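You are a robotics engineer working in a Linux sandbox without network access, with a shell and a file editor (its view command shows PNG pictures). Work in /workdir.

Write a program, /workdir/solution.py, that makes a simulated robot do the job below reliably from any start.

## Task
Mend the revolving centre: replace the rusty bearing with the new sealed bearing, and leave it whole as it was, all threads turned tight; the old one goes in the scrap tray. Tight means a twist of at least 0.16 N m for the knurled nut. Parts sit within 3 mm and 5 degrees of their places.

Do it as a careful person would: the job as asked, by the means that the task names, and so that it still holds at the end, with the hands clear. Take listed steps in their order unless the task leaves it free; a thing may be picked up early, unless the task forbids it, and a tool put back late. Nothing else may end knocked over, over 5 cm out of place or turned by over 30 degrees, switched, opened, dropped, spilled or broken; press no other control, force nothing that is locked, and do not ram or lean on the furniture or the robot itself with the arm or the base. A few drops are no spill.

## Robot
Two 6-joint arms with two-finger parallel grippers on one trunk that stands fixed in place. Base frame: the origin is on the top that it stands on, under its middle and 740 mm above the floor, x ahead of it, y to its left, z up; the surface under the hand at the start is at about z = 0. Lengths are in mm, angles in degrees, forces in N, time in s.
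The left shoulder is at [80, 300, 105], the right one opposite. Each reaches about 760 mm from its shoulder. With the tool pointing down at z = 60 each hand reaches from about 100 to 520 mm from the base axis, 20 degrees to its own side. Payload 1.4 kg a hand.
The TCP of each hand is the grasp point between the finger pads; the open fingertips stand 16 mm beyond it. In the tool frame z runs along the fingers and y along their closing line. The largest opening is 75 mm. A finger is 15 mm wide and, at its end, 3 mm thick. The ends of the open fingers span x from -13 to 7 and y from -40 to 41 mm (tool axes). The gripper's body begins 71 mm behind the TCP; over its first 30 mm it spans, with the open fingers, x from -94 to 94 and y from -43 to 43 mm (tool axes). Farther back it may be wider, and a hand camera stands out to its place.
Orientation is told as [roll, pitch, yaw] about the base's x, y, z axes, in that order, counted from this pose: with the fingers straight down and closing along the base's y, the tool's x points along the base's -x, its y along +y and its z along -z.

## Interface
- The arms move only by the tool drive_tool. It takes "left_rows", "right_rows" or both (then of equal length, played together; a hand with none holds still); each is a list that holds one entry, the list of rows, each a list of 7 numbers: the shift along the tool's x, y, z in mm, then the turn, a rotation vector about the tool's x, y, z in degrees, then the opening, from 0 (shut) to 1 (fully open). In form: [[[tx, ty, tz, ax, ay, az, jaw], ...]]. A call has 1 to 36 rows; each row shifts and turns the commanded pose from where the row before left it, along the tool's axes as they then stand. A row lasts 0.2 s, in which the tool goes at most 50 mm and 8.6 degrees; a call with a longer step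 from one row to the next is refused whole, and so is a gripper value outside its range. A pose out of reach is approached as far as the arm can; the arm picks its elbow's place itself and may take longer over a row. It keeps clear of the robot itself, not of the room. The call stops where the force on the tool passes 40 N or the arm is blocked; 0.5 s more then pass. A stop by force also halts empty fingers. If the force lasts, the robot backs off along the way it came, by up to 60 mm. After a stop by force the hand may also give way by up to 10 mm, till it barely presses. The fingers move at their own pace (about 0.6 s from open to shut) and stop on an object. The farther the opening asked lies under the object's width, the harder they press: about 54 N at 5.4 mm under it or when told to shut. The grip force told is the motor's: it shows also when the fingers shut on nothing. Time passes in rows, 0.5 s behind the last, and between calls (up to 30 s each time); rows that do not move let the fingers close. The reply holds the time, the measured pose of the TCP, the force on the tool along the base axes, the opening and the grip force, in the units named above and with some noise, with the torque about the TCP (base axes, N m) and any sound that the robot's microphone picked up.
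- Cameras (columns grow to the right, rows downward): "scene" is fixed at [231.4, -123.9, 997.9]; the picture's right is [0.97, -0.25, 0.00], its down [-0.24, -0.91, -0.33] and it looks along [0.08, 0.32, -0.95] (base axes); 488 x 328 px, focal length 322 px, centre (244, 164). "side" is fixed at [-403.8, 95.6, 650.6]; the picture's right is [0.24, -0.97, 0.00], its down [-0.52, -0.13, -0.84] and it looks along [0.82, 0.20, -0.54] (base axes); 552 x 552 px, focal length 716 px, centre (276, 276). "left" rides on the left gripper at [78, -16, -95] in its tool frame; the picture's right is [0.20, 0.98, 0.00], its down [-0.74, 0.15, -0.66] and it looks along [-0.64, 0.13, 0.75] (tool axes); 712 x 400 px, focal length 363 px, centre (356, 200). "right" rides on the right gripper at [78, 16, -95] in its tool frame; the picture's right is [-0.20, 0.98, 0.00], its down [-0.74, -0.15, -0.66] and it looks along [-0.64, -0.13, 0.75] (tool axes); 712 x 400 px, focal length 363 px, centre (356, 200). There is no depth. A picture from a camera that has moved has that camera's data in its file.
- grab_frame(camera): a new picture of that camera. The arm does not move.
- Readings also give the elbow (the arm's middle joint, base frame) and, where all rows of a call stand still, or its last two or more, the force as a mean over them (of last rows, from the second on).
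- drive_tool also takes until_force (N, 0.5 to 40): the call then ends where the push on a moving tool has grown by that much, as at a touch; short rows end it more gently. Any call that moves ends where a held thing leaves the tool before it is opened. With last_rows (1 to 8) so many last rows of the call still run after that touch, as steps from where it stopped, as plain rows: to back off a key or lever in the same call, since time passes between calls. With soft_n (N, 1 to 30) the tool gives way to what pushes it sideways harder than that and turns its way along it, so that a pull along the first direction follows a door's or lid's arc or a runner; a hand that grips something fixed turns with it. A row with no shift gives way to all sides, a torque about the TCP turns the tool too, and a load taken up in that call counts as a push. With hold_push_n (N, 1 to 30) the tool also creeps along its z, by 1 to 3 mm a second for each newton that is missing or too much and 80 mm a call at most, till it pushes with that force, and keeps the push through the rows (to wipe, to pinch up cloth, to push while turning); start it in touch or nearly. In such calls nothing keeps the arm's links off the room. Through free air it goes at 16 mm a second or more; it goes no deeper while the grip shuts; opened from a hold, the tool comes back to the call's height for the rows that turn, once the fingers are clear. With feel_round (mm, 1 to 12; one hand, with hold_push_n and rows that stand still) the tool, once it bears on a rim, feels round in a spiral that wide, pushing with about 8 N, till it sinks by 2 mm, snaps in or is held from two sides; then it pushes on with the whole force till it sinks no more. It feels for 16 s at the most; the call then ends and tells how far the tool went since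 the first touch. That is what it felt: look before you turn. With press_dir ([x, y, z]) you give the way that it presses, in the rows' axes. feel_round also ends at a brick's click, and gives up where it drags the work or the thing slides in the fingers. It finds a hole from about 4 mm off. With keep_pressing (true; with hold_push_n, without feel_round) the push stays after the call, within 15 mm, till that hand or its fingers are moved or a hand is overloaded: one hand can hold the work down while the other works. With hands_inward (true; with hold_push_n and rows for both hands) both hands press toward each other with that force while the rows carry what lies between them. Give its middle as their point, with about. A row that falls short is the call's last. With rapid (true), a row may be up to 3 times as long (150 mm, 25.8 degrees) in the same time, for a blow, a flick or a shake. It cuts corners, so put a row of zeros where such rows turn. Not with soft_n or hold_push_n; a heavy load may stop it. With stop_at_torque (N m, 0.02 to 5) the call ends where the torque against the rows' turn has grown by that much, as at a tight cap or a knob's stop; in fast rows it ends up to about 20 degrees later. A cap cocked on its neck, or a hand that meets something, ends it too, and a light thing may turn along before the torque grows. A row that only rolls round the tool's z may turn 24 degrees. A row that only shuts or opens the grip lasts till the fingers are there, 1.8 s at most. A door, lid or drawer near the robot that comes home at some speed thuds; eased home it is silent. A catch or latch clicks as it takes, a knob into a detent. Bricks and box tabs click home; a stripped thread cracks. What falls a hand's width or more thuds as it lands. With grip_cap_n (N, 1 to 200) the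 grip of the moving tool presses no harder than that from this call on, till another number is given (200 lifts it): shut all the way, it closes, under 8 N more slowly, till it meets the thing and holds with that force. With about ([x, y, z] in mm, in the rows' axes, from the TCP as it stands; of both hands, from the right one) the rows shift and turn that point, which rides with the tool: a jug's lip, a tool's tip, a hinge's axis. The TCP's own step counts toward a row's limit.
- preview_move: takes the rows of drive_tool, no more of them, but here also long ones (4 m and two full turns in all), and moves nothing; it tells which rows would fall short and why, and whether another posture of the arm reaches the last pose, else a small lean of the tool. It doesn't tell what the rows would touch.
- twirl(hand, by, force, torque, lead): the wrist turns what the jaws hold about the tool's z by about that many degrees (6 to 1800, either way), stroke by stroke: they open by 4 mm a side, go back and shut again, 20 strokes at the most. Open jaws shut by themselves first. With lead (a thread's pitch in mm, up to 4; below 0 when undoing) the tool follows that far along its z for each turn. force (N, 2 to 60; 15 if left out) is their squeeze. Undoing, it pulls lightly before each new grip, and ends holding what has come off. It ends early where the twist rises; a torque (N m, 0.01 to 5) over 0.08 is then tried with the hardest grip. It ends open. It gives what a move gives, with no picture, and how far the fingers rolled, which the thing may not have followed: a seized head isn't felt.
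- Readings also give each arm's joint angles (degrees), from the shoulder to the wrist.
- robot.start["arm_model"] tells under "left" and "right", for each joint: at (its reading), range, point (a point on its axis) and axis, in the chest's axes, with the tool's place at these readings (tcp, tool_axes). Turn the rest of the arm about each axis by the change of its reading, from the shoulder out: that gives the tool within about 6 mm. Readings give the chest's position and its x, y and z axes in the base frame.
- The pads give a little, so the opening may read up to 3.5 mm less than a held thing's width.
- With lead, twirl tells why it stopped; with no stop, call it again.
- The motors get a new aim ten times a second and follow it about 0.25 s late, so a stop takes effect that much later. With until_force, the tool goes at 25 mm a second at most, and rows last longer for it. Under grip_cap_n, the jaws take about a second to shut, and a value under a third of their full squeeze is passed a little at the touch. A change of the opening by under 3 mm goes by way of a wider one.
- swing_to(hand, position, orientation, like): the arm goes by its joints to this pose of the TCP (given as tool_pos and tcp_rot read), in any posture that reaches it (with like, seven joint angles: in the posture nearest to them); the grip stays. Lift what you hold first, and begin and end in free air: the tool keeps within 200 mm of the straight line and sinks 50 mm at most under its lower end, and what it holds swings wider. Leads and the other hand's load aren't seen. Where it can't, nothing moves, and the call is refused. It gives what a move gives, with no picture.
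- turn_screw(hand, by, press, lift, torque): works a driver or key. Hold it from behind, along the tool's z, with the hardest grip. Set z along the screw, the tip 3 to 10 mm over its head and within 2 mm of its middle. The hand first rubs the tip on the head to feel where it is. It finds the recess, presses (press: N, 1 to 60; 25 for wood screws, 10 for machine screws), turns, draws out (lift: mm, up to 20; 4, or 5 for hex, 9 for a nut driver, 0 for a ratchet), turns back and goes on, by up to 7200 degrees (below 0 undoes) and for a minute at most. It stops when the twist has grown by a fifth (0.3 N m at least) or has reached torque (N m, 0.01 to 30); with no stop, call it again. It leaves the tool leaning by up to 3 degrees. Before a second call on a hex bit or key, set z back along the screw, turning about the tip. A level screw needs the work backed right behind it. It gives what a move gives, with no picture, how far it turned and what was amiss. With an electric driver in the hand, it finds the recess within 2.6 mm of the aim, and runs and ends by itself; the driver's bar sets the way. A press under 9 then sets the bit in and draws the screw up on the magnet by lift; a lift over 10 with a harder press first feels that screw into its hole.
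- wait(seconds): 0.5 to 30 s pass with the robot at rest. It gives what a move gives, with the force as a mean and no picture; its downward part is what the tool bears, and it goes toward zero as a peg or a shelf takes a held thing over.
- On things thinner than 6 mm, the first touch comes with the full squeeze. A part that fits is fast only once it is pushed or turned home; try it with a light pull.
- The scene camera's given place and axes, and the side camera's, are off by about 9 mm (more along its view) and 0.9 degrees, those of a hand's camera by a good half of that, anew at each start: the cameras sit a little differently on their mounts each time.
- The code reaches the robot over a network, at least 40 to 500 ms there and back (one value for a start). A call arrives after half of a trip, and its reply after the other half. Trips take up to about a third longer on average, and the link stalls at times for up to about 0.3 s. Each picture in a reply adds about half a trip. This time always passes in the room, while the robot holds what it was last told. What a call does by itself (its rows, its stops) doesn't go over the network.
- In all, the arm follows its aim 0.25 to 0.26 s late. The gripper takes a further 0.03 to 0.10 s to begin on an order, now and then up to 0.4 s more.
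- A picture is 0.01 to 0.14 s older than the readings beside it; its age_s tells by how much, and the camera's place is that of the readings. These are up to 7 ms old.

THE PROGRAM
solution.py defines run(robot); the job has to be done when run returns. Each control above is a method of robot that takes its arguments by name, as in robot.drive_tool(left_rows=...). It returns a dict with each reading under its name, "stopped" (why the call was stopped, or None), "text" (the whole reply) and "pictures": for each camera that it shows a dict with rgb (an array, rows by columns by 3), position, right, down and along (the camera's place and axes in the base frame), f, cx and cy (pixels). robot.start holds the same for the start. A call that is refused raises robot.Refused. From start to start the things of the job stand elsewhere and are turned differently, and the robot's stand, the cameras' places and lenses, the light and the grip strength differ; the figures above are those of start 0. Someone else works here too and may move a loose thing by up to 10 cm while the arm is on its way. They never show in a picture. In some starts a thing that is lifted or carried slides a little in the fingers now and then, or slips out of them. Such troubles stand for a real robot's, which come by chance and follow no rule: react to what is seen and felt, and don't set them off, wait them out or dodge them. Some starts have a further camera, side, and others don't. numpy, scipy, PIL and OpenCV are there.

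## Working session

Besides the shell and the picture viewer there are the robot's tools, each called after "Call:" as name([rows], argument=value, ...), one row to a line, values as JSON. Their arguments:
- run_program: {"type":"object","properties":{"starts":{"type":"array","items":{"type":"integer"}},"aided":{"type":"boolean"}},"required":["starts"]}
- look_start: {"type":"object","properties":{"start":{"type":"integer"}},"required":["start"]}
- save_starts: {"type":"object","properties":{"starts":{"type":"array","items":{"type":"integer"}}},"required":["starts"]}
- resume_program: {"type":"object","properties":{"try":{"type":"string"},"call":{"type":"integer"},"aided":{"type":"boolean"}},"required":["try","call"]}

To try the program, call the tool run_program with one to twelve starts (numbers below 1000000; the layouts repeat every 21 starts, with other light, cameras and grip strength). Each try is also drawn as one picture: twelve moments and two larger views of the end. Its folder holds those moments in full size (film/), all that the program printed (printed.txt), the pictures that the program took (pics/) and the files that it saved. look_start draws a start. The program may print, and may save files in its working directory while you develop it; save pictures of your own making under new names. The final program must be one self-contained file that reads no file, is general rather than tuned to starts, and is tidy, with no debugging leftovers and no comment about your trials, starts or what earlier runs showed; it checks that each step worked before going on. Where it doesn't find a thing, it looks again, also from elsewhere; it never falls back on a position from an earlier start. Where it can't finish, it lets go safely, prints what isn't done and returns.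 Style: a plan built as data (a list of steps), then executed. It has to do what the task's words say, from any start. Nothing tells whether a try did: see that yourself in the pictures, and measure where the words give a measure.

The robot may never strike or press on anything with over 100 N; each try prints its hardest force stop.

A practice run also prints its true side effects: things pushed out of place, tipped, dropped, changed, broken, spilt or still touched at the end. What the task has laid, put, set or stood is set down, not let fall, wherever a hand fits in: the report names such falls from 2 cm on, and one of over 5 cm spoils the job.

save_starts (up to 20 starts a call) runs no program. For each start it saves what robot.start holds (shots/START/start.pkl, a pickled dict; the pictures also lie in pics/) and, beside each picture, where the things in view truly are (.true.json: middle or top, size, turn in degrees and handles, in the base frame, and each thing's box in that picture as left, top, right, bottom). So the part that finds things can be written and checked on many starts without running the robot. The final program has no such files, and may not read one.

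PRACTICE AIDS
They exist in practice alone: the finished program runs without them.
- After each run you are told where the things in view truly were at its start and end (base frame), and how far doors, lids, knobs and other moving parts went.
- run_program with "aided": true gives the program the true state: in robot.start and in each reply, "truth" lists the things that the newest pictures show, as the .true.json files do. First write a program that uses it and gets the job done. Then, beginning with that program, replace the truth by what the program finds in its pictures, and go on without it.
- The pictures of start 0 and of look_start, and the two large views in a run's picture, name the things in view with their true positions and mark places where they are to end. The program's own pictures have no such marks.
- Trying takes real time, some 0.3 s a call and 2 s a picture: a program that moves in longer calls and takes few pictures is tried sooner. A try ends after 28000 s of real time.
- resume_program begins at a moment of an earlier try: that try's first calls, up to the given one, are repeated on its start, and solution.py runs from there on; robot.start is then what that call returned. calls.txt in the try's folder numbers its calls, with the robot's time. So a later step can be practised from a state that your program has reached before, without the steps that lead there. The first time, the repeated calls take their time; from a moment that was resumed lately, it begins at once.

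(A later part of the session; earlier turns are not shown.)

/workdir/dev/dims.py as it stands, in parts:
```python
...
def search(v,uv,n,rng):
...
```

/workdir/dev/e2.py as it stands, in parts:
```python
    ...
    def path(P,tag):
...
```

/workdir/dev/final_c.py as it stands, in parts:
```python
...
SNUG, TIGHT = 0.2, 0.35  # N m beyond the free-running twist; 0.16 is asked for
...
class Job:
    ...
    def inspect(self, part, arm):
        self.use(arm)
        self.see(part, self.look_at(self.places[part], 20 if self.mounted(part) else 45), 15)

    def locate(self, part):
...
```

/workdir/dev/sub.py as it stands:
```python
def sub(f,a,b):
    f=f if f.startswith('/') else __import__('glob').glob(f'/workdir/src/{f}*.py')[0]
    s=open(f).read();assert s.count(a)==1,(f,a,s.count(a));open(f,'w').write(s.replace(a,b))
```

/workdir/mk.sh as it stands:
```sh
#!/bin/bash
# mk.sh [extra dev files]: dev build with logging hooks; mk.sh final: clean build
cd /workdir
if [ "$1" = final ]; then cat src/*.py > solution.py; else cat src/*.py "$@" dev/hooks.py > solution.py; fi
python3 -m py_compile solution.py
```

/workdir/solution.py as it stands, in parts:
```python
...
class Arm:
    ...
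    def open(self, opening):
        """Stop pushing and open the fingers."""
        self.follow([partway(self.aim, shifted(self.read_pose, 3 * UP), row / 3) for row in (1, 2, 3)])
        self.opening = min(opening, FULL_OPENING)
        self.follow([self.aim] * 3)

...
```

Call:
run_program(starts=[184,185,186,187,188,189,190,191,192,193,194,195], aided=false)

```text
start 184: the program ran to its end; ended at 1112 s after 519 calls; force stops 0; side effects: none; picture: runs/053_start184/film.png
truly, at the start (base frame, mm): sealed bearing middle [242.0, 65.0, 8.0], turned 35.0 degrees; cone head middle [265.0, 200.0, 79.0], turned -90.0 degrees; knurled nut middle [265.0, 200.0, 108.0], turned -90.0 degrees; scrap top [302.0, 455.0, 4.0], turned -83.0 degrees; leaflet middle [550.0, 243.0, 133.0], turned -103.0 degrees; scrap tray middle [302.0, 455.0, 15.0], turned -83.0 degrees
truly, at the end (base frame, mm): sealed bearing middle [265.0, 200.0, 66.0], turned 61.0 degrees; cone head middle [265.0, 200.0, 79.0], turned -91.0 degrees; knurled nut middle [265.0, 200.0, 108.0], turned 64.0 degrees; rusty bearing middle [299.0, 463.0, 12.0], turned -28.0 degrees; scrap top [302.0, 455.0, 4.0], turned -83.0 degrees; scrap tray middle [302.0, 455.0, 15.0], turned -83.0 degrees
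Done: find the revolving centre.
Done: unscrew the nut and lay it aside.
Done: lift the cone head off and lay it aside.
Done: put the rusty bearing in the scrap tray.
Done: fit the sealed bearing.
Done: put the cone head back.
Done: put the nut on its thread.
Done: turn the nut tight.
Done: check that the rusty bearing is still in the tray.
Done: take the hand away.

start 185: the program ran to its end; ended at 1022 s after 483 calls; force stops 0; side effects: none; picture: runs/053_start185/film.png
truly, at the start (base frame, mm): sealed bearing middle [345.0, 202.0, 8.0], turned 143.0 degrees; cone head middle [265.0, 300.0, 79.0], turned -90.0 degrees; knurled nut middle [265.0, 300.0, 108.0], turned -90.0 degrees; scrap top [307.0, 539.0, 4.0], turned -60.0 degrees; leaflet middle [529.0, 248.0, 133.0], turned -87.0 degrees; scrap tray middle [307.0, 539.0, 15.0], turned -60.0 degrees
truly, at the end (base frame, mm): sealed bearing middle [265.0, 300.0, 66.0], turned 143.0 degrees; cone head middle [265.0, 300.0, 79.0], turned -94.0 degrees; knurled nut middle [265.0, 300.0, 108.0], turned 53.0 degrees; rusty bearing middle [309.0, 542.0, 12.0], turned -46.0 degrees; scrap top [307.0, 539.0, 4.0], turned -60.0 degrees; scrap tray middle [307.0, 539.0, 15.0], turned -60.0 degrees
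Done: find the revolving centre.
Done: unscrew the nut and lay it aside.
Done: lift the cone head off and lay it aside.
Done: put the rusty bearing in the scrap tray.
Done: fit the sealed bearing.
Done: put the cone head back.
Done: put the nut on its thread.
Done: turn the nut tight.
Done: check that the rusty bearing is still in the tray.
Done: take the hand away.

start 186: the program ran to its end; ended at 1137 s after 538 calls; force stops 0; side effects: none; picture: runs/053_start186/film.png
truly, at the start (base frame, mm): sealed bearing middle [95.0, 125.0, 8.0], turned 173.0 degrees; cone head middle [265.0, 250.0, 79.0], turned -90.0 degrees; knurled nut middle [265.0, 250.0, 108.0], turned -90.0 degrees; scrap top [214.0, 405.0, 4.0], turned -114.0 degrees; leaflet middle [544.0, 340.0, 133.0], turned -80.0 degrees; scrap tray middle [214.0, 405.0, 15.0], turned -114.0 degrees
truly, at the end (base frame, mm): sealed bearing middle [265.0, 250.0, 66.0], turned -141.0 degrees; cone head middle [265.0, 250.0, 79.0], turned -90.0 degrees; knurled nut middle [265.0, 250.0, 108.0], turned 57.0 degrees; rusty bearing middle [220.0, 402.0, 12.0], turned -33.0 degrees; scrap top [214.0, 405.0, 4.0], turned -114.0 degrees; scrap tray middle [214.0, 405.0, 15.0], turned -114.0 degrees
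Done: find the revolving centre.
Done: unscrew the nut and lay it aside.
Done: lift the cone head off and lay it aside.
Done: put the rusty bearing in the scrap tray.
Done: fit the sealed bearing.
Done: put the cone head back.
Done: put the nut on its thread.
Done: turn the nut tight.
Done: check that the rusty bearing is still in the tray.
Done: take the hand away.

start 187: the program ran to its end; ended at 1032 s after 471 calls; force stops 0; side effects: none; picture: runs/053_start187/film.png
truly, at the start (base frame, mm): sealed bearing middle [305.0, 129.0, 8.0], turned 71.0 degrees; cone head middle [265.0, 300.0, 79.0], turned -90.0 degrees; knurled nut middle [265.0, 300.0, 108.0], turned -90.0 degrees; scrap top [141.0, 539.0, 4.0], turned -96.0 degrees; leaflet middle [536.0, 321.0, 133.0], turned -90.0 degrees; scrap tray middle [141.0, 539.0, 15.0], turned -96.0 degrees
truly, at the end (base frame, mm): sealed bearing middle [265.0, 300.0, 66.0], turned 107.0 degrees; cone head middle [265.0, 300.0, 79.0], turned -89.0 degrees; knurled nut middle [265.0, 300.0, 108.0], turned 40.0 degrees; rusty bearing middle [148.0, 542.0, 12.0], turned -21.0 degrees; scrap top [141.0, 539.0, 4.0], turned -96.0 degrees; scrap tray middle [141.0, 539.0, 15.0], turned -96.0 degrees
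Done: find the revolving centre.
Done: unscrew the nut and lay it aside.
Done: lift the cone head off and lay it aside.
Done: put the rusty bearing in the scrap tray.
Done: fit the sealed bearing.
Done: put the cone head back.
Done: put the nut on its thread.
Done: turn the nut tight.
Done: check that the rusty bearing is still in the tray.
Done: take the hand away.

start 188: the program ran to its end; ended at 1065 s after 493 calls; force stops 0; side effects: none; picture: runs/053_start188/film.png
truly, at the start (base frame, mm): sealed bearing middle [325.0, 122.0, 8.0], turned 45.0 degrees; cone head middle [265.0, 200.0, 79.0], turned -90.0 degrees; knurled nut middle [265.0, 200.0, 108.0], turned -90.0 degrees; scrap top [242.0, 386.0, 4.0], turned -83.0 degrees; leaflet middle [528.0, 224.0, 133.0], turned -89.0 degrees; scrap tray middle [242.0, 386.0, 15.0], turned -83.0 degrees
truly, at the end (base frame, mm): sealed bearing middle [265.0, 200.0, 66.0], turned 32.0 degrees; cone head middle [265.0, 200.0, 79.0], turned -90.0 degrees; knurled nut middle [265.0, 200.0, 108.0], turned 73.0 degrees; rusty bearing middle [242.0, 391.0, 12.0], turned -34.0 degrees; scrap top [242.0, 386.0, 4.0], turned -83.0 degrees; scrap tray middle [242.0, 386.0, 15.0], turned -83.0 degrees
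Done: find the revolving centre.
Done: unscrew the nut and lay it aside.
Done: lift the cone head off and lay it aside.
Done: put the rusty bearing in the scrap tray.
Done: fit the sealed bearing.
Done: put the cone head back.
Done: put the nut on its thread.
Done: turn the nut tight.
Done: check that the rusty bearing is still in the tray.
Done: take the hand away.

start 189: the program ran to its end; ended at 1237 s after 531 calls; force stops 0; side effects: none; picture: runs/053_start189/film.png
truly, at the start (base frame, mm): sealed bearing middle [240.0, 224.0, 8.0], turned 142.0 degrees; cone head middle [293.0, 131.0, 79.0], turned -135.0 degrees; knurled nut middle [293.0, 131.0, 108.0], turned -135.0 degrees; scrap top [401.0, 318.0, 4.0], turned -132.0 degrees; scrap tray middle [401.0, 318.0, 15.0], turned -132.0 degrees; leaflet middle [518.0, 10.0, 133.0], turned -147.0 degrees
truly, at the end (base frame, mm): sealed bearing middle [294.0, 131.0, 66.0], turned 26.0 degrees; cone head middle [293.0, 131.0, 79.0], turned -140.0 degrees; knurled nut middle [293.0, 131.0, 108.0], turned 19.0 degrees; rusty bearing middle [409.0, 316.0, 12.0], turned -96.0 degrees; scrap top [401.0, 317.0, 4.0], turned -133.0 degrees; scrap tray middle [401.0, 317.0, 15.0], turned -133.0 degrees
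Done: find the revolving centre.
Done: unscrew the nut and lay it aside.
Done: lift the cone head off and lay it aside.
Done: put the rusty bearing in the scrap tray.
Setback in 'fit the sealed bearing': stopped in row 11 (left hand): the held thing left the tool; the commanded pose is now the measured one.
Done: fit the sealed bearing.
Setback in 'put the cone head back': the part isn't where it was.
Done: put the cone head back.
Done: put the nut on its thread.
Done: turn the nut tight.
Done: check that the rusty bearing is still in the tray.
Done: take the hand away.

start 190: the program ran to its end; ended at 1021 s after 500 calls; force stops 0; side effects: none; picture: runs/053_start190/film.png
truly, at the start (base frame, mm): sealed bearing middle [229.0, 244.0, 8.0], turned 72.0 degrees; cone head middle [364.0, 202.0, 79.0], turned -135.0 degrees; knurled nut middle [364.0, 202.0, 108.0], turned -135.0 degrees; scrap top [460.0, 441.0, 4.0], turned -143.0 degrees; scrap tray middle [460.0, 441.0, 15.0], turned -143.0 degrees; leaflet middle [609.0, 56.0, 133.0], turned -148.0 degrees
truly, at the end (base frame, mm): sealed bearing middle [364.0, 202.0, 66.0], turned 61.0 degrees; cone head middle [364.0, 202.0, 79.0], turned -136.0 degrees; knurled nut middle [364.0, 202.0, 108.0], turned 49.0 degrees; rusty bearing middle [466.0, 447.0, 12.0], turned -97.0 degrees; scrap top [460.0, 441.0, 4.0], turned -143.0 degrees; scrap tray middle [460.0, 441.0, 15.0], turned -143.0 degrees
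Done: find the revolving centre.
Done: unscrew the nut and lay it aside.
Done: lift the cone head off and lay it aside.
Done: put the rusty bearing in the scrap tray.
Done: fit the sealed bearing.
Done: put the cone head back.
Done: put the nut on its thread.
Done: turn the nut tight.
Done: check that the rusty bearing is still in the tray.
Done: take the hand away.

start 191: the program ran to its end; ended at 1062 s after 508 calls; force stops 0; side effects: none; picture: runs/053_start191/film.png
truly, at the start (base frame, mm): sealed bearing middle [345.0, 157.0, 8.0], turned 10.0 degrees; cone head middle [265.0, 250.0, 79.0], turned -90.0 degrees; knurled nut middle [265.0, 250.0, 108.0], turned -90.0 degrees; scrap top [332.0, 455.0, 4.0], turned -96.0 degrees; leaflet middle [566.0, 237.0, 133.0], turned -98.0 degrees; scrap tray middle [332.0, 455.0, 15.0], turned -96.0 degrees
truly, at the end (base frame, mm): sealed bearing middle [265.0, 250.0, 66.0], turned 12.0 degrees; cone head middle [265.0, 250.0, 79.0], turned -91.0 degrees; knurled nut middle [265.0, 250.0, 108.0], turned 50.0 degrees; rusty bearing middle [338.0, 457.0, 12.0], turned -47.0 degrees; scrap top [332.0, 455.0, 4.0], turned -96.0 degrees; scrap tray middle [332.0, 455.0, 15.0], turned -96.0 degrees
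Done: find the revolving centre.
Done: unscrew the nut and lay it aside.
Done: lift the cone head off and lay it aside.
Done: put the rusty bearing in the scrap tray.
Done: fit the sealed bearing.
Done: put the cone head back.
Done: put the nut on its thread.
Done: turn the nut tight.
Done: check that the rusty bearing is still in the tray.
Done: take the hand away.

start 192: the program ran to its end; ended at 1230 s after 588 calls; force stops 0; side effects: none; picture: runs/053_start192/film.png
truly, at the start (base frame, mm): sealed bearing middle [123.0, -179.0, 8.0], turned 45.0 degrees; cone head middle [265.0, 50.0, 79.0], turned -90.0 degrees; knurled nut middle [265.0, 50.0, 108.0], turned -90.0 degrees; scrap top [261.0, 283.0, 4.0], turned -59.0 degrees; scrap tray middle [261.0, 283.0, 15.0], turned -59.0 degrees; leaflet middle [515.0, -34.0, 133.0], turned -100.0 degrees
truly, at the end (base frame, mm): sealed bearing middle [265.0, 50.0, 66.0], turned -119.0 degrees; cone head middle [265.0, 50.0, 79.0], turned -91.0 degrees; knurled nut middle [265.0, 50.0, 108.0], turned 71.0 degrees; rusty bearing middle [266.0, 288.0, 12.0], turned -45.0 degrees; scrap top [261.0, 283.0, 4.0], turned -59.0 degrees; scrap tray middle [261.0, 283.0, 15.0], turned -59.0 degrees
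Done: find the revolving centre.
Done: unscrew the nut and lay it aside.
Done: lift the cone head off and lay it aside.
Done: put the rusty bearing in the scrap tray.
Done: fit the sealed bearing.
Done: put the cone head back.
Done: put the nut on its thread.
Done: turn the nut tight.
Done: check that the rusty bearing is still in the tray.
Done: take the hand away.

start 193: the program ran to its end; ended at 1107 s after 551 calls; force stops 0; side effects: none; picture: runs/053_start193/film.png
truly, at the start (base frame, mm): sealed bearing middle [215.0, 98.0, 8.0], turned 103.0 degrees; cone head middle [265.0, 250.0, 79.0], turned -90.0 degrees; knurled nut middle [265.0, 250.0, 108.0], turned -90.0 degrees; scrap top [188.0, 511.0, 4.0], turned -115.0 degrees; leaflet middle [521.0, 117.0, 133.0], turned -84.0 degrees; scrap tray middle [188.0, 511.0, 15.0], turned -115.0 degrees
truly, at the end (base frame, mm): sealed bearing middle [265.0, 250.0, 66.0], turned 137.0 degrees; cone head middle [265.0, 250.0, 79.0], turned -84.0 degrees; knurled nut middle [265.0, 250.0, 108.0], turned 82.0 degrees; rusty bearing middle [191.0, 512.0, 12.0], turned -22.0 degrees; scrap top [186.0, 512.0, 4.0], turned -114.0 degrees; scrap tray middle [186.0, 512.0, 15.0], turned -114.0 degrees
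Done: find the revolving centre.
Done: unscrew the nut and lay it aside.
Done: lift the cone head off and lay it aside.
Done: put the rusty bearing in the scrap tray.
Done: fit the sealed bearing.
Done: put the cone head back.
Setback in 'put the nut on its thread': stopped in row 9 (left hand): the held thing left the tool; the commanded pose is now the measured one.
Done: put the nut on its thread.
Done: turn the nut tight.
Done: check that the rusty bearing is still in the tray.
Done: take the hand away.

start 194: the program ran to its end; ended at 1329 s after 620 calls; force stops 0; side effects: none; picture: runs/053_start194/film.png
truly, at the start (base frame, mm): sealed bearing middle [256.0, 93.0, 8.0], turned 35.0 degrees; cone head middle [265.0, 200.0, 79.0], turned -90.0 degrees; knurled nut middle [265.0, 200.0, 108.0], turned -90.0 degrees; scrap top [292.0, 488.0, 4.0], turned -102.0 degrees; scrap tray middle [292.0, 488.0, 15.0], turned -102.0 degrees; leaflet middle [528.0, 126.0, 133.0], turned -72.0 degrees
truly, at the end (base frame, mm): sealed bearing middle [265.0, 200.0, 66.0], turned -43.0 degrees; cone head middle [265.0, 200.0, 79.0], turned 129.0 degrees; knurled nut middle [265.0, 200.0, 108.0], turned 54.0 degrees; rusty bearing middle [296.0, 493.0, 12.0], turned -23.0 degrees; scrap top [292.0, 488.0, 4.0], turned -102.0 degrees; scrap tray middle [292.0, 488.0, 15.0], turned -102.0 degrees
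Done: find the revolving centre.
Done: unscrew the nut and lay it aside.
Setback in 'lift the cone head off and lay it aside': stopped in row 29 (left hand): the held thing left the tool; the commanded pose is now the measured one.
Looking further: the part isn't where it was.
Looking further: the part isn't where it was.
Setback in 'lift the cone head off and lay it aside': stopped in row 13 (left hand): the held thing left the tool; the commanded pose is now the measured one.
Done: lift the cone head off and lay it aside.
Done: put the rusty bearing in the scrap tray.
Setback in 'fit the sealed bearing': stopped in row 13 (left hand): the held thing left the tool; the commanded pose is now the measured one.
Done: fit the sealed bearing.
Done: put the cone head back.
Done: put the nut on its thread.
Done: turn the nut tight.
Done: check that the rusty bearing is still in the tray.
Done: take the hand away.

start 195: the program ran to its end; ended at 1033 s after 496 calls; force stops 0; side effects: none; picture: runs/053_start195/film.png
truly, at the start (base frame, mm): sealed bearing middle [286.0, 70.0, 8.0], turned -163.0 degrees; cone head middle [265.0, 300.0, 79.0], turned -90.0 degrees; knurled nut middle [265.0, 300.0, 108.0], turned -90.0 degrees; scrap top [276.0, 518.0, 4.0], turned -91.0 degrees; leaflet middle [560.0, 281.0, 133.0], turned -76.0 degrees; scrap tray middle [276.0, 518.0, 15.0], turned -91.0 degrees
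truly, at the end (base frame, mm): sealed bearing middle [265.0, 300.0, 66.0], turned -117.0 degrees; cone head middle [265.0, 300.0, 79.0], turned -89.0 degrees; knurled nut middle [265.0, 300.0, 108.0], turned 60.0 degrees; rusty bearing middle [277.0, 524.0, 12.0], turned -41.0 degrees; scrap top [276.0, 518.0, 4.0], turned -91.0 degrees; scrap tray middle [276.0, 518.0, 15.0], turned -91.0 degrees
Done: find the revolving centre.
Done: unscrew the nut and lay it aside.
Done: lift the cone head off and lay it aside.
Done: put the rusty bearing in the scrap tray.
Done: fit the sealed bearing.
Done: put the cone head back.
Done: put the nut on its thread.
Done: turn the nut tight.
Done: check that the rusty bearing is still in the tray.
Done: take the hand away.
```

```bash
cd /workdir; ls runs/053_start194 runs/053_start194/film | head -30; tail -5 runs/053_start194/calls.txt
```

```text
runs/053_start194:
calls.txt
film
film.png
pics
printed.txt
solution.py

runs/053_start194/film:
00_0s.png
01_43s.png
02_93s.png
03_156s.png
04_224s.png
05_312s.png
06_438s.png
07_611s.png
08_799s.png
09_989s.png
10_1162s.png
11_1329s.png
616 1317.7 s grab_frame
617 1319.5 s preview_move
618 1324.4 s drive_tool
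619 1324.5 s grab_frame
620 1329.3 s drive_tool
```

View /workdir/runs/053_start194/film.png

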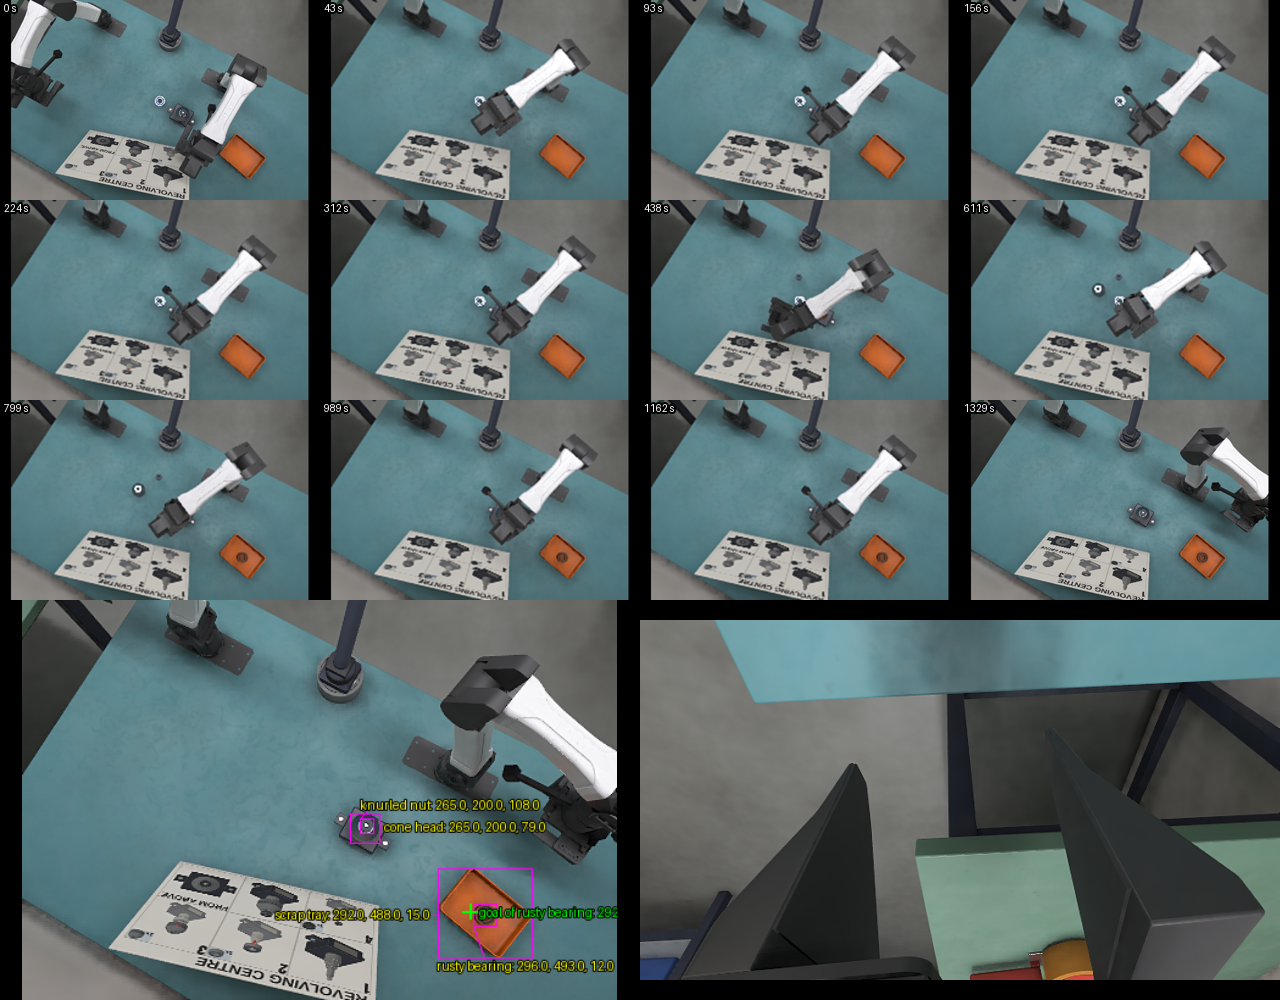

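```bash
cd /workdir && python3 - <<'EOF'
import ast,re,collections
s=open('solution.py').read();t=ast.parse(s)
loads=collections.Counter()
for n in ast.walk(t):
    if isinstance(n,ast.Name) and isinstance(n.ctx,ast.Load): loads[n.id]+=1
    if isinstance(n,ast.Attribute) and isinstance(n.ctx,ast.Load): loads[n.attr]+=1
defs=set()
for n in ast.walk(t):
    if isinstance(n,(ast.FunctionDef,ast.ClassDef)): defs.add(n.name)
    if isinstance(n,ast.Name) and isinstance(n.ctx,ast.Store): defs.add(n.id)
    if isinstance(n,ast.Attribute) and isinstance(n.ctx,ast.Store): defs.add(n.attr)
    if isinstance(n,ast.alias): defs.add(n.asname or n.name)
print('unused',[d for d in defs if not loads[d]])
for f in ast.walk(t):
    if isinstance(f,ast.FunctionDef):
        L={n.id for n in ast.walk(f) if isinstance(n,ast.Name) and isinstance(n.ctx,ast.Load)}
        S={n.id for n in ast.walk(f) if isinstance(n,ast.Name) and isinstance(n.ctx,ast.Store)}|{a.arg for a in f.args.args}
        if u:=S-L-{'_','self'}: print(f.name,u)
EOF
grep -n "#" solution.py | grep -v -- "# ---"; grep -n "print(" solution.py; grep -h "swing<tighten" runs/043_start17[4578]/printed.txt | tail -12 | cut -c1-150
```

```text
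unused ['run', '__init__', '_']
edges {'eye'}
holds {'margin'}
edges {'eye'}
80:# A shape lists its edges as rows of point, tangent and tone. Seen from the eye
81:# an edge runs anticlockwise round its inner side; the tone tells how that side
82:# differs from the outer one. Its hulls are sets of points that together enclose it.
463:    # The height at which each thing shows, its inner and outer radius, where table follows, and its colours.
571:GRASP = pose((0, 0, 19), FINGERS_DOWN)  # a well held part, in the tool frame
572:PINCH = np.array([0, 0, 10])  # the middle of the pads' hold on it
697:    REACH = 550.0  # of the raised hand
840:                if (goal @ GRASP)[2, 3] < 10:  # the fingertips may rest on the table
909:TRAVEL = 136.0  # a carried part's bottom is this high
910:HOVER = 50.0  # from this height down the hand keeps its pitch
1031:SEATS = {RUSTY: 58.0, SEALED: 58.0, CONE: 59.5, NUT: 99.6}  # the height of each part's bottom on the spindle
1035:SNUG, TIGHT = 0.2, 0.35  # N m beyond the free-running twist; 0.16 is asked for
1036:LIGHT_GRIP, FIRM_GRIP = 18, 45  # N
1037:NOOKS = [(FOOT, 30, 25), (FOOT, 55, 45), (TRAY, 35, 20)]  # where a part doesn't stand out from afar
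1038:COCKED = 15  # a part that is tilted less counts as upright
1039:TIPPING = 44  # a part that is tilted less rights itself on the table
1055:    # Moving about
1100:        self.arm.move(*route, route[-1], pace=25)  # a row at rest lets the arm catch up
1117:    # Looking
1300:    # Handling
1335:            with suppress(Setback):  # the shut fingers may hide the part
1434:    # The nut
1487:    # Steps
1279:                print(f"Looking further: {setback}.")
1502:                    print(f"Looking further: {setback}.")
1614:            print(f"Done: {name}.")
1617:            print(f"Setback in '{name}': {setback}.")
1626:            print("Not done: " + "; ".join(name for name, *_ in PLAN[index:]) + ".")
  c473 t1016 l swing<tighten 2 [264.4 301.7 117.2] [  1.2   0.8 -27. ] F [ 0.5 -0.8 -0.5] Tz 0.04 w 24.8 41.5 
  c474 t1016 l swing<tighten 2 [264.8 301.6 117.7] [  1.2   1.2 -37.4] F [2.3 0.  1.2] Tz 0.03 w 24.8 41.8 
  c475 t1018 l swing<tighten 2 [265.1 301.9 117.9] [  1.    1.2 -47.3] F [ 2.1 -0.4  1.3] Tz 0.08 w 24.8 41.9 
  c476 t1018 l swing<tighten 2 [265.4 302.1 118. ] [  1.1   1.3 -57.4] F [ 3.3 -0.9  1. ] Tz 0.07 w 24.8 41.9 
  c477 t1019 l swing<tighten 2 [265.6 302.1 118.1] [  0.8   1.4 -67.2] F [ 2.5  0.1 -1.1] Tz 0.08 w 24.8 41.9 
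  c478 t1021 l swing<tighten 2 [266.1 302.4 118.2] [  0.5   1.7 -77.7] F [ 3.2  0.7 -0.2] Tz 0.06 w 24.8 41.8 
  c479 t1022 l swing<tighten 2 [266.3 302.4 118.3] [  0.4   1.7 -87. ] F [ 2.9  1.2 -0.8] Tz 0.08 w 24.8 42.2 
  c486 t1038 l swing<tighten 2 [264.4 301.8 115.6] [ 0.4 -1.5 83.5] F [-1.9 -1.7  0.3] Tz 0.16 w 24.8 42.9 
  c487 t1039 l swing<tighten 2 [264.5 301.5 115.7] [ 0.5 -1.4 74.5] F [-2.1  0.3 -0.4] Tz 0.24 w 24.8 42.6 
  c488 t1040 l swing<tighten 2 [264.5 301.6 115.7] [ 0.6 -1.1 65.2] F [-1.1 -1.4  1.2] Tz 0.38 w 24.8 42.7 
  c489 t1040 l swing<tighten 1 [264.4 301.5 115.7] [ 0.7 -1.  61.5] F [-3.1  0.9  0.3] Tz 0.36 w 24.8 43.7 
  c490 t1041 l swing<tighten 1 [264.6 301.6 115.8] [ 0.7 -1.3 59.6] F [-2.1  1.5 -0.7] Tz 0.52 w 24.8 42.9 
```

```bash
cd /workdir/dev && cat > ed53.py <<'EOF'
from sub import sub
sub('f_', '''                if felt > 10 or felt > 1 and twist > TIGHT:
''', '''                if felt > 10 or felt > 1 and twist > TIGHT:
                    print(f"The nut bears a twist of {twist:.2f} N m.")
''')
sub('c_v', '''        """A padded map of how well each pixel suits an edge of that tone and direction."""''', '''        """A map of how well each pixel suits an edge of that tone and direction."""''')
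sub('c_v', '''            response = cv2.GaussianBlur(strength / (strength + 3), (0, 0), 1.0)
            self.responses[tone, direction] = response
''', '''            self.responses[tone, direction] = cv2.GaussianBlur(strength / (strength + 3), (0, 0), 1.0)
''')
sub('f_', '''    def inspect(self, part, arm):
''', '''    def inspect(self, part, arm):
        """Look at the part from close by with that arm's camera."""
''')
sub('f_', '''    def locate(self, part):
''', '''    def locate(self, part):
        """Follow one lead after another till the part is seen."""
''')
EOF
python3 ed53.py; cd ..; ./mk.sh final; awk 'length>120' solution.py; diff solution.py dev/final_c.py; cp solution.py dev/final_d.py
```

```text
376c376
<         """A map of how well each pixel suits an edge of that tone and direction."""
---
>         """A padded map of how well each pixel suits an edge of that tone and direction."""
381c381,382
<             self.responses[tone, direction] = cv2.GaussianBlur(strength / (strength + 3), (0, 0), 1.0)
---
>             response = cv2.GaussianBlur(strength / (strength + 3), (0, 0), 1.0)
>             self.responses[tone, direction] = response
1269d1269
<         """Look at the part from close by with that arm's camera."""
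1274d1273
<         """Follow one lead after another till the part is seen."""
1480d1478
<                     print(f"The nut bears a twist of {twist:.2f} N m.")
```

Call:
run_program(starts=[196,197,198,199,221,222,223,224,225,226,227,228], aided=false)

```text
start 196: the program ran to its end; ended at 1175 s after 560 calls; force stops 0; side effects: none; picture: runs/054_start196/film.png
truly, at the start (base frame, mm): sealed bearing middle [244.0, 167.0, 8.0], turned 41.0 degrees; cone head middle [364.0, 202.0, 79.0], turned -135.0 degrees; knurled nut middle [364.0, 202.0, 108.0], turned -135.0 degrees; scrap top [506.0, 325.0, 4.0], turned -122.0 degrees; scrap tray middle [506.0, 325.0, 15.0], turned -122.0 degrees; leaflet middle [622.0, 69.0, 133.0], turned -145.0 degrees
truly, at the end (base frame, mm): sealed bearing middle [364.0, 202.0, 66.0], turned 89.0 degrees; cone head middle [364.0, 202.0, 79.0], turned -51.0 degrees; knurled nut middle [364.0, 202.0, 108.0], turned 15.0 degrees; rusty bearing middle [517.0, 324.0, 12.0], turned -115.0 degrees; scrap top [506.0, 325.0, 4.0], turned -122.0 degrees
Done: find the revolving centre.
Done: unscrew the nut and lay it aside.
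Done: lift the cone head off and lay it aside.
Done: put the rusty bearing in the scrap tray.
Done: fit the sealed bearing.
Setback in 'put the cone head back': the part isn't where it was.
Looking further: the part isn't where it was.
Looking further: the part isn't where it was.
Done: put the cone head back.
Done: put the nut on its thread.
The nut bears a twist of 0.40 N m.
Done: turn the nut tight.
Done: check that the rusty bearing is still in the tray.
Done: take the hand away.

start 197: the program ran to its end; ended at 1273 s after 543 calls; force stops 0; side effects: none; picture: runs/054_start197/film.png
truly, at the start (base frame, mm): sealed bearing middle [87.0, 52.0, 8.0], turned -157.0 degrees; cone head middle [265.0, 250.0, 79.0], turned -90.0 degrees; knurled nut middle [265.0, 250.0, 108.0], turned -90.0 degrees; scrap top [151.0, 469.0, 4.0], turned -78.0 degrees; leaflet middle [553.0, 243.0, 133.0], turned -87.0 degrees; scrap tray middle [151.0, 469.0, 15.0], turned -78.0 degrees
truly, at the end (base frame, mm): sealed bearing middle [265.0, 250.0, 66.0], turned -144.0 degrees; cone head middle [265.0, 250.0, 79.0], turned -90.0 degrees; knurled nut middle [265.0, 250.0, 108.0], turned 50.0 degrees; rusty bearing middle [156.0, 472.0, 12.0], turned -14.0 degrees; scrap top [151.0, 469.0, 4.0], turned -78.0 degrees; scrap tray middle [151.0, 469.0, 15.0], turned -78.0 degrees
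Done: find the revolving centre.
Done: unscrew the nut and lay it aside.
Done: lift the cone head off and lay it aside.
Done: put the rusty bearing in the scrap tray.
Setback in 'fit the sealed bearing': the part isn't where it was.
Done: fit the sealed bearing.
Done: put the cone head back.
Done: put the nut on its thread.
The nut bears a twist of 0.50 N m.
Done: turn the nut tight.
Done: check that the rusty bearing is still in the tray.
Done: take the hand away.

start 198: the program ran to its end; ended at 1056 s after 510 calls; force stops 0; side effects: none; picture: runs/054_start198/film.png
truly, at the start (base frame, mm): sealed bearing middle [124.0, 56.0, 8.0], turned 125.0 degrees; cone head middle [215.0, 300.0, 79.0], turned -90.0 degrees; knurled nut middle [215.0, 300.0, 108.0], turned -90.0 degrees; scrap top [201.0, 588.0, 4.0], turned -80.0 degrees; leaflet middle [449.0, 311.0, 133.0], turned -92.0 degrees; scrap tray middle [201.0, 588.0, 15.0], turned -80.0 degrees
truly, at the end (base frame, mm): sealed bearing middle [215.0, 300.0, 66.0], turned -160.0 degrees; cone head middle [215.0, 300.0, 79.0], turned -91.0 degrees; knurled nut middle [215.0, 300.0, 108.0], turned 61.0 degrees; rusty bearing middle [205.0, 595.0, 12.0], turned -26.0 degrees; scrap top [201.0, 588.0, 4.0], turned -80.0 degrees; scrap tray middle [201.0, 588.0, 15.0], turned -80.0 degrees; leaflet middle [449.0, 311.0, 133.0], turned -92.0 degrees
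Done: find the revolving centre.
Done: unscrew the nut and lay it aside.
Done: lift the cone head off and lay it aside.
Done: put the rusty bearing in the scrap tray.
Done: fit the sealed bearing.
Done: put the cone head back.
Done: put the nut on its thread.
The nut bears a twist of 0.40 N m.
Done: turn the nut tight.
Done: check that the rusty bearing is still in the tray.
Done: take the hand away.

start 199: the program ran to its end; ended at 1154 s after 525 calls; force stops 0; side effects: none; picture: runs/054_start199/film.png
truly, at the start (base frame, mm): sealed bearing middle [333.0, 234.0, 8.0], turned 91.0 degrees; cone head middle [265.0, 300.0, 79.0], turned -90.0 degrees; knurled nut middle [265.0, 300.0, 108.0], turned -90.0 degrees; scrap top [293.0, 503.0, 4.0], turned -124.0 degrees; leaflet middle [533.0, 311.0, 133.0], turned -87.0 degrees; scrap tray middle [293.0, 503.0, 15.0], turned -124.0 degrees
truly, at the end (base frame, mm): sealed bearing middle [265.0, 300.0, 66.0], turned 96.0 degrees; cone head middle [265.0, 300.0, 79.0], turned -89.0 degrees; knurled nut middle [265.0, 300.0, 108.0], turned -84.0 degrees; rusty bearing middle [296.0, 500.0, 12.0], turned -52.0 degrees; scrap top [293.0, 503.0, 4.0], turned -124.0 degrees; scrap tray middle [293.0, 503.0, 15.0], turned -124.0 degrees
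Done: find the revolving centre.
Done: unscrew the nut and lay it aside.
Done: lift the cone head off and lay it aside.
Done: put the rusty bearing in the scrap tray.
Done: fit the sealed bearing.
Done: put the cone head back.
Setback in 'put the nut on its thread': the part isn't where it was.
Looking further: the part isn't where it was.
Looking further: the part isn't where it was.
Done: put the nut on its thread.
The nut bears a twist of 0.43 N m.
Done: turn the nut tight.
Done: check that the rusty bearing is still in the tray.
Done: take the hand away.

start 221: the program ran to its end; ended at 1237 s after 519 calls; force stops 0; side effects: none; picture: runs/054_start221/film.png
truly, at the start (base frame, mm): sealed bearing middle [170.0, 200.0, 8.0], turned 52.0 degrees; cone head middle [265.0, 250.0, 79.0], turned -90.0 degrees; knurled nut middle [265.0, 250.0, 108.0], turned -90.0 degrees; scrap top [152.0, 483.0, 4.0], turned -94.0 degrees; leaflet middle [566.0, 256.0, 133.0], turned -84.0 degrees; scrap tray middle [152.0, 483.0, 15.0], turned -94.0 degrees
truly, at the end (base frame, mm): sealed bearing middle [265.0, 250.0, 66.0], turned 151.0 degrees; cone head middle [265.0, 250.0, 79.0], turned -90.0 degrees; knurled nut middle [265.0, 250.0, 108.0], turned 56.0 degrees; rusty bearing middle [156.0, 485.0, 12.0], turned -10.0 degrees; scrap top [152.0, 483.0, 4.0], turned -94.0 degrees; scrap tray middle [152.0, 483.0, 15.0], turned -94.0 degrees
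Done: find the revolving centre.
Done: unscrew the nut and lay it aside.
Done: lift the cone head off and lay it aside.
Done: put the rusty bearing in the scrap tray.
Done: fit the sealed bearing.
Done: put the cone head back.
Done: put the nut on its thread.
The nut bears a twist of 0.48 N m.
Done: turn the nut tight.
Done: check that the rusty bearing is still in the tray.
Done: take the hand away.

start 222: the program ran to its end; ended at 1137 s after 606 calls; force stops 0; side effects: none; picture: runs/054_start222/film.png
truly, at the start (base frame, mm): sealed bearing middle [149.0, 217.0, 8.0], turned 159.0 degrees; cone head middle [215.0, 300.0, 79.0], turned -90.0 degrees; knurled nut middle [215.0, 300.0, 108.0], turned -90.0 degrees; scrap top [267.0, 547.0, 4.0], turned -60.0 degrees; leaflet middle [484.0, 408.0, 133.0], turned -94.0 degrees; scrap tray middle [267.0, 547.0, 15.0], turned -60.0 degrees
truly, at the end (base frame, mm): cone head middle [215.0, 300.0, 79.0], turned -81.0 degrees; knurled nut middle [215.0, 300.0, 108.0], turned 61.0 degrees; rusty bearing middle [263.0, 552.0, 12.0], turned -42.0 degrees; scrap top [261.0, 551.0, 4.0], turned -60.0 degrees; scrap tray middle [261.0, 551.0, 15.0], turned -60.0 degrees; leaflet middle [484.0, 408.0, 133.0], turned -94.0 degrees
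Done: find the revolving centre.
Done: unscrew the nut and lay it aside.
Done: lift the cone head off and lay it aside.
Done: put the rusty bearing in the scrap tray.
Done: fit the sealed bearing.
Setback in 'put the cone head back': the part isn't where it was.
Done: put the cone head back.
Done: put the nut on its thread.
The nut bears a twist of 0.38 N m.
Done: turn the nut tight.
Done: check that the rusty bearing is still in the tray.
Done: take the hand away.

start 223: the program ran to its end; ended at 1130 s after 502 calls; force stops 0; side effects: none; picture: runs/054_start223/film.png
truly, at the start (base frame, mm): sealed bearing middle [196.0, 122.0, 8.0], turned -56.0 degrees; cone head middle [293.0, 131.0, 79.0], turned -135.0 degrees; knurled nut middle [293.0, 131.0, 108.0], turned -135.0 degrees; scrap top [534.0, 289.0, 4.0], turned -140.0 degrees; scrap tray middle [534.0, 289.0, 15.0], turned -140.0 degrees; leaflet middle [547.0, -21.0, 133.0], turned -147.0 degrees
truly, at the end (base frame, mm): sealed bearing middle [294.0, 131.0, 66.0], turned 41.0 degrees; cone head middle [294.0, 131.0, 79.0], turned -135.0 degrees; knurled nut middle [293.0, 131.0, 108.0], turned 16.0 degrees; rusty bearing middle [537.0, 292.0, 12.0], turned -158.0 degrees; scrap top [534.0, 289.0, 4.0], turned -140.0 degrees
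Done: find the revolving centre.
Done: unscrew the nut and lay it aside.
Done: lift the cone head off and lay it aside.
Done: put the rusty bearing in the scrap tray.
Done: fit the sealed bearing.
Done: put the cone head back.
Done: put the nut on its thread.
The nut bears a twist of 0.42 N m.
Done: turn the nut tight.
Done: check that the rusty bearing is still in the tray.
Done: take the hand away.

start 224: the program ran to its end; ended at 1159 s after 545 calls; force stops 0; side effects: none; picture: runs/054_start224/film.png
truly, at the start (base frame, mm): sealed bearing middle [335.0, 0.0, 8.0], turned -134.0 degrees; cone head middle [265.0, 250.0, 79.0], turned -90.0 degrees; knurled nut middle [265.0, 250.0, 108.0], turned -90.0 degrees; scrap top [288.0, 488.0, 4.0], turned -72.0 degrees; leaflet middle [518.0, 157.0, 133.0], turned -80.0 degrees; scrap tray middle [288.0, 488.0, 15.0], turned -72.0 degrees
truly, at the end (base frame, mm): sealed bearing middle [265.0, 250.0, 66.0], turned -81.0 degrees; cone head middle [265.0, 250.0, 79.0], turned -85.0 degrees; knurled nut middle [265.0, 250.0, 108.0], turned 134.0 degrees; rusty bearing middle [294.0, 491.0, 12.0], turned -39.0 degrees; scrap top [288.0, 487.0, 4.0], turned -72.0 degrees; scrap tray middle [288.0, 487.0, 15.0], turned -72.0 degrees
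Done: find the revolving centre.
Done: unscrew the nut and lay it aside.
Done: lift the cone head off and lay it aside.
Done: put the rusty bearing in the scrap tray.
Done: fit the sealed bearing.
Setback in 'put the cone head back': the part isn't where it was.
Done: put the cone head back.
Done: put the nut on its thread.
The nut bears a twist of 0.39 N m.
Done: turn the nut tight.
Done: check that the rusty bearing is still in the tray.
Done: take the hand away.

start 225: the program ran to its end; ended at 1114 s after 529 calls; force stops 0; side effects: none; picture: runs/054_start225/film.png
truly, at the start (base frame, mm): sealed bearing middle [188.0, 92.0, 8.0], turned 134.0 degrees; cone head middle [293.0, 131.0, 79.0], turned -135.0 degrees; knurled nut middle [293.0, 131.0, 108.0], turned -135.0 degrees; scrap top [436.0, 339.0, 4.0], turned -105.0 degrees; scrap tray middle [436.0, 339.0, 15.0], turned -105.0 degrees; leaflet middle [424.0, -85.0, 133.0], turned -156.0 degrees
truly, at the end (base frame, mm): sealed bearing middle [294.0, 131.0, 66.0], turned 177.0 degrees; cone head middle [294.0, 131.0, 79.0], turned -146.0 degrees; knurled nut middle [293.0, 131.0, 108.0], turned 23.0 degrees; rusty bearing middle [441.0, 341.0, 12.0], turned -90.0 degrees; scrap top [436.0, 339.0, 4.0], turned -105.0 degrees; scrap tray middle [436.0, 339.0, 15.0], turned -105.0 degrees
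Done: find the revolving centre.
Done: unscrew the nut and lay it aside.
Done: lift the cone head off and lay it aside.
Done: put the rusty bearing in the scrap tray.
Done: fit the sealed bearing.
Done: put the cone head back.
Done: put the nut on its thread.
The nut bears a twist of 0.38 N m.
Done: turn the nut tight.
Done: check that the rusty bearing is still in the tray.
Done: take the hand away.

start 226: the program ran to its end; ended at 1255 s after 507 calls; force stops 0; side effects: none; picture: runs/054_start226/film.png
truly, at the start (base frame, mm): sealed bearing middle [242.0, 65.0, 8.0], turned 35.0 degrees; cone head middle [265.0, 200.0, 79.0], turned -90.0 degrees; knurled nut middle [265.0, 200.0, 108.0], turned -90.0 degrees; scrap top [302.0, 455.0, 4.0], turned -83.0 degrees; leaflet middle [550.0, 243.0, 133.0], turned -103.0 degrees; scrap tray middle [302.0, 455.0, 15.0], turned -83.0 degrees
truly, at the end (base frame, mm): sealed bearing middle [265.0, 200.0, 66.0], turned 61.0 degrees; cone head middle [265.0, 200.0, 79.0], turned -92.0 degrees; knurled nut middle [265.0, 200.0, 108.0], turned 63.0 degrees; rusty bearing middle [302.0, 459.0, 12.0], turned -28.0 degrees; scrap top [302.0, 455.0, 4.0], turned -83.0 degrees; scrap tray middle [302.0, 455.0, 15.0], turned -83.0 degrees
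Done: find the revolving centre.
Done: unscrew the nut and lay it aside.
Done: lift the cone head off and lay it aside.
Done: put the rusty bearing in the scrap tray.
Done: fit the sealed bearing.
Done: put the cone head back.
Done: put the nut on its thread.
The nut bears a twist of 0.38 N m.
Done: turn the nut tight.
Done: check that the rusty bearing is still in the tray.
Done: take the hand away.

start 227: the program ran to its end; ended at 1030 s after 497 calls; force stops 0; side effects: none; picture: runs/054_start227/film.png
truly, at the start (base frame, mm): sealed bearing middle [345.0, 202.0, 8.0], turned 143.0 degrees; cone head middle [265.0, 300.0, 79.0], turned -90.0 degrees; knurled nut middle [265.0, 300.0, 108.0], turned -90.0 degrees; scrap top [307.0, 539.0, 4.0], turned -60.0 degrees; leaflet middle [529.0, 248.0, 133.0], turned -87.0 degrees; scrap tray middle [307.0, 539.0, 15.0], turned -60.0 degrees
truly, at the end (base frame, mm): sealed bearing middle [265.0, 300.0, 66.0], turned 162.0 degrees; cone head middle [265.0, 300.0, 79.0], turned -91.0 degrees; knurled nut middle [265.0, 300.0, 108.0], turned 52.0 degrees; rusty bearing middle [312.0, 543.0, 12.0], turned -46.0 degrees; scrap top [307.0, 539.0, 4.0], turned -60.0 degrees; scrap tray middle [307.0, 539.0, 15.0], turned -60.0 degrees
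Done: find the revolving centre.
Done: unscrew the nut and lay it aside.
Done: lift the cone head off and lay it aside.
Done: put the rusty bearing in the scrap tray.
Done: fit the sealed bearing.
Done: put the cone head back.
Done: put the nut on its thread.
The nut bears a twist of 0.38 N m.
Done: turn the nut tight.
Done: check that the rusty bearing is still in the tray.
Done: take the hand away.

start 228: the program ran to its end; ended at 1115 s after 508 calls; force stops 0; side effects: none; picture: runs/054_start228/film.png
truly, at the start (base frame, mm): sealed bearing middle [95.0, 125.0, 8.0], turned 173.0 degrees; cone head middle [265.0, 250.0, 79.0], turned -90.0 degrees; knurled nut middle [265.0, 250.0, 108.0], turned -90.0 degrees; scrap top [214.0, 405.0, 4.0], turned -114.0 degrees; leaflet middle [544.0, 340.0, 133.0], turned -80.0 degrees; scrap tray middle [214.0, 405.0, 15.0], turned -114.0 degrees
truly, at the end (base frame, mm): sealed bearing middle [265.0, 250.0, 66.0], turned -141.0 degrees; cone head middle [265.0, 250.0, 79.0], turned -91.0 degrees; knurled nut middle [265.0, 250.0, 108.0], turned 53.0 degrees; rusty bearing middle [222.0, 400.0, 12.0], turned -42.0 degrees; scrap top [214.0, 404.0, 4.0], turned -114.0 degrees; scrap tray middle [214.0, 404.0, 15.0], turned -114.0 degrees
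Done: find the revolving centre.
Done: unscrew the nut and lay it aside.
Done: lift the cone head off and lay it aside.
Done: put the rusty bearing in the scrap tray.
Done: fit the sealed bearing.
Done: put the cone head back.
Done: put the nut on its thread.
The nut bears a twist of 0.44 N m.
Done: turn the nut tight.
Done: check that the rusty bearing is still in the tray.
Done: take the hand away.
```

```bash
cd /workdir; python3 - <<'EOF'
import glob,re
for d in sorted(glob.glob('runs/0[34][1390]_*')):
    L=open(d+'/printed.txt').read().split('\n')
    try: i=next(k for k,l in enumerate(L) if l.startswith('Done: put the cone head back'))
    except StopIteration: continue
    T=[(eval(m[1]),float(m[2])) for l in L[i:] if (m:=re.search(r'TRUE knurled nut (\[.*\]) \S+ (\S+)',l))]
    up=[t for t in T if t[0][2]>100]
    if not up or up[-1][0][2]>108.5: continue
    print(d[-12:],[(int(t[0][2]),int(t[1])) for t in up if t[0][2]<120][:4],'end',up[-1][0][2],up[-1][1])
EOF
ls runs/054_start222/pics | wc -l; ls runs/054_start222/pics | head -5; grep -c . runs/054_start222/calls.txt
```

```text
031_start112 [(115, 63), (114, -115), (114, 66), (113, -113)] end 108.0 62.0
031_start113 [(115, 51), (114, -125), (114, 57), (113, -122)] end 108.0 51.0
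031_start114 [(115, 66), (114, -112), (114, 71), (113, -108)] end 108.0 65.0
031_start115 [(115, 54), (114, -123), (114, 59), (113, -119)] end 108.0 53.0
031_start116 [(115, 54), (114, -124), (114, 58), (113, -121)] end 108.0 54.0
031_start118 [(115, 16), (114, -161), (114, 21), (113, -158)] end 108.0 15.0
031_start119 [(115, 67), (114, -111), (114, 71), (113, -107)] end 108.0 67.0
031_start120 [(115, 24), (114, -153), (114, 29), (113, -149)] end 108.0 23.0
031_start121 [(115, 69), (114, -108), (114, 74), (113, -105)] end 108.0 68.0
031_start122 [(115, 56), (114, -121), (114, 60), (113, -118)] end 108.0 56.0
031_start123 [(115, 54), (114, -123), (114, 59), (113, -118)] end 108.0 54.0
033_start124 [(115, 43), (114, -139), (114, 42), (113, -139)] end 108.0 42.0
033_start125 [(115, 69), (114, -107), (114, 76), (113, -101)] end 108.0 68.0
033_start126 [(115, 18), (114, -159), (114, 22), (113, -155)] end 108.0 17.0
033_start128 [(118, 57), (115, 56), (114, -122), (114, 60)] end 108.0 56.0
033_start129 [(115, 64), (114, -113), (114, 70), (113, -107)] end 108.0 64.0
033_start130 [(115, 58), (114, -121), (114, 62), (113, -116)] end 108.0 58.0
033_start131 [(115, 49), (114, -130), (114, 52), (113, -126)] end 108.0 48.0
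033_start132 [(115, 57), (114, -121), (114, 62), (113, -115)] end 108.0 57.0
033_start133 [(115, 16), (114, -162), (114, 20), (113, -159)] end 108.0 15.0
033_start134 [(115, 52), (114, -126), (114, 56), (113, -122)] end 108.0 51.0
033_start135 [(118, 63), (118, 62), (115, -115), (114, 67)] end 108.0 -73.0
039_start150 [(115, -180), (114, 5), (114, -172), (113, 11)] end 108.0 180.0
039_start155 [(115, 51), (114, -127), (114, 55), (113, -123)] end 108.0 50.0
039_start158 [(115, 54), (114, -124), (114, 58), (113, -119)] end 108.0 53.0
039_start159 [(115, 67), (114, -113), (114, 68), (113, -112)] end 108.0 66.0
039_start160 [(115, 17), (114, -162), (114, 21), (113, -157)] end 108.0 16.0
043_start168 [(115, 19), (114, -158), (114, 24), (113, -154)] end 108.0 19.0
043_start169 [(115, 51), (114, -124), (114, 59), (113, -119)] end 108.0 58.0
043_start174 [(115, 72), (114, -106), (114, 77), (113, -100)] end 108.0 71.0
043_start175 [(118, 11), (115, 11), (114, -168), (114, 13)] end 108.0 11.0
043_start177 [(115, 63), (114, -115), (114, 67), (113, -111)] end 108.0 62.0
043_start178 [(115, 55), (114, -123), (114, 60), (113, -117)] end 108.0 54.0
043_start180 [(115, 62), (114, -117), (114, 63), (113, -115)] end 108.0 62.0
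043_start181 [(115, 1), (114, -177), (114, 4), (113, -174)] end 108.0 1.0
043_start182 [(115, 65), (114, -111), (114, 71), (113, -107)] end 108.0 65.0
043_start183 [(115, 23), (114, -155), (114, 28), (113, -151)] end 108.0 22.0
176
000_left.json
000_left.png
000_right.json
000_right.png
000_scene.json
606
```

```bash
cd /workdir && python3 - <<'EOF'
import glob,cv2,numpy as np
P=sorted(glob.glob('runs/054_start222/pics/*_left.png'))
print(len(P),[p.split('/')[-1][:3] for p in P])
sel=P[-48:]
ims=[]
for p in sel:
    im=cv2.imread(p)[60:400,180:560];im=cv2.resize(im,(190,170),interpolation=cv2.INTER_AREA);cv2.putText(im,p.split('/')[-1][:3],(3,14),0,.5,(0,255,255),1);ims.append(im)
cv2.imwrite('dev/v/m222.png',np.vstack([np.hstack(ims[i:i+8]) for i in range(0,48,8)])) if __import__('os').path.isdir('dev/v') else cv2.imwrite('v/m222.png',np.vstack([np.hstack(ims[i:i+8]) for i in range(0,48,8)]))
EOF
ls v/m222.png dev/v/m222.png 2>/dev/null
```

```text
84 ['000', '012', '016', '020', '025', '028', '039', '049', '059', '069', '078', '087', '095', '104', '112', '121', '129', '138', '146', '153', '163', '167', '171', '173', '179', '184', '192', '197', '200', '202', '209', '214', '224', '229', '232', '282', '284', '288', '297', '320', '329', '334', '339', '341', '343', '352', '356', '359', '374', '377', '382', '387', '391', '396', '398', '401', '406', '410', '426', '429', '433', '440', '442', '445', '450', '453', '456', '463', '468', '472', '475', '477', '490', '502', '515', '527', '540', '552', '566', '578', '603', '627', '657', '660']
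v/m222.png
```

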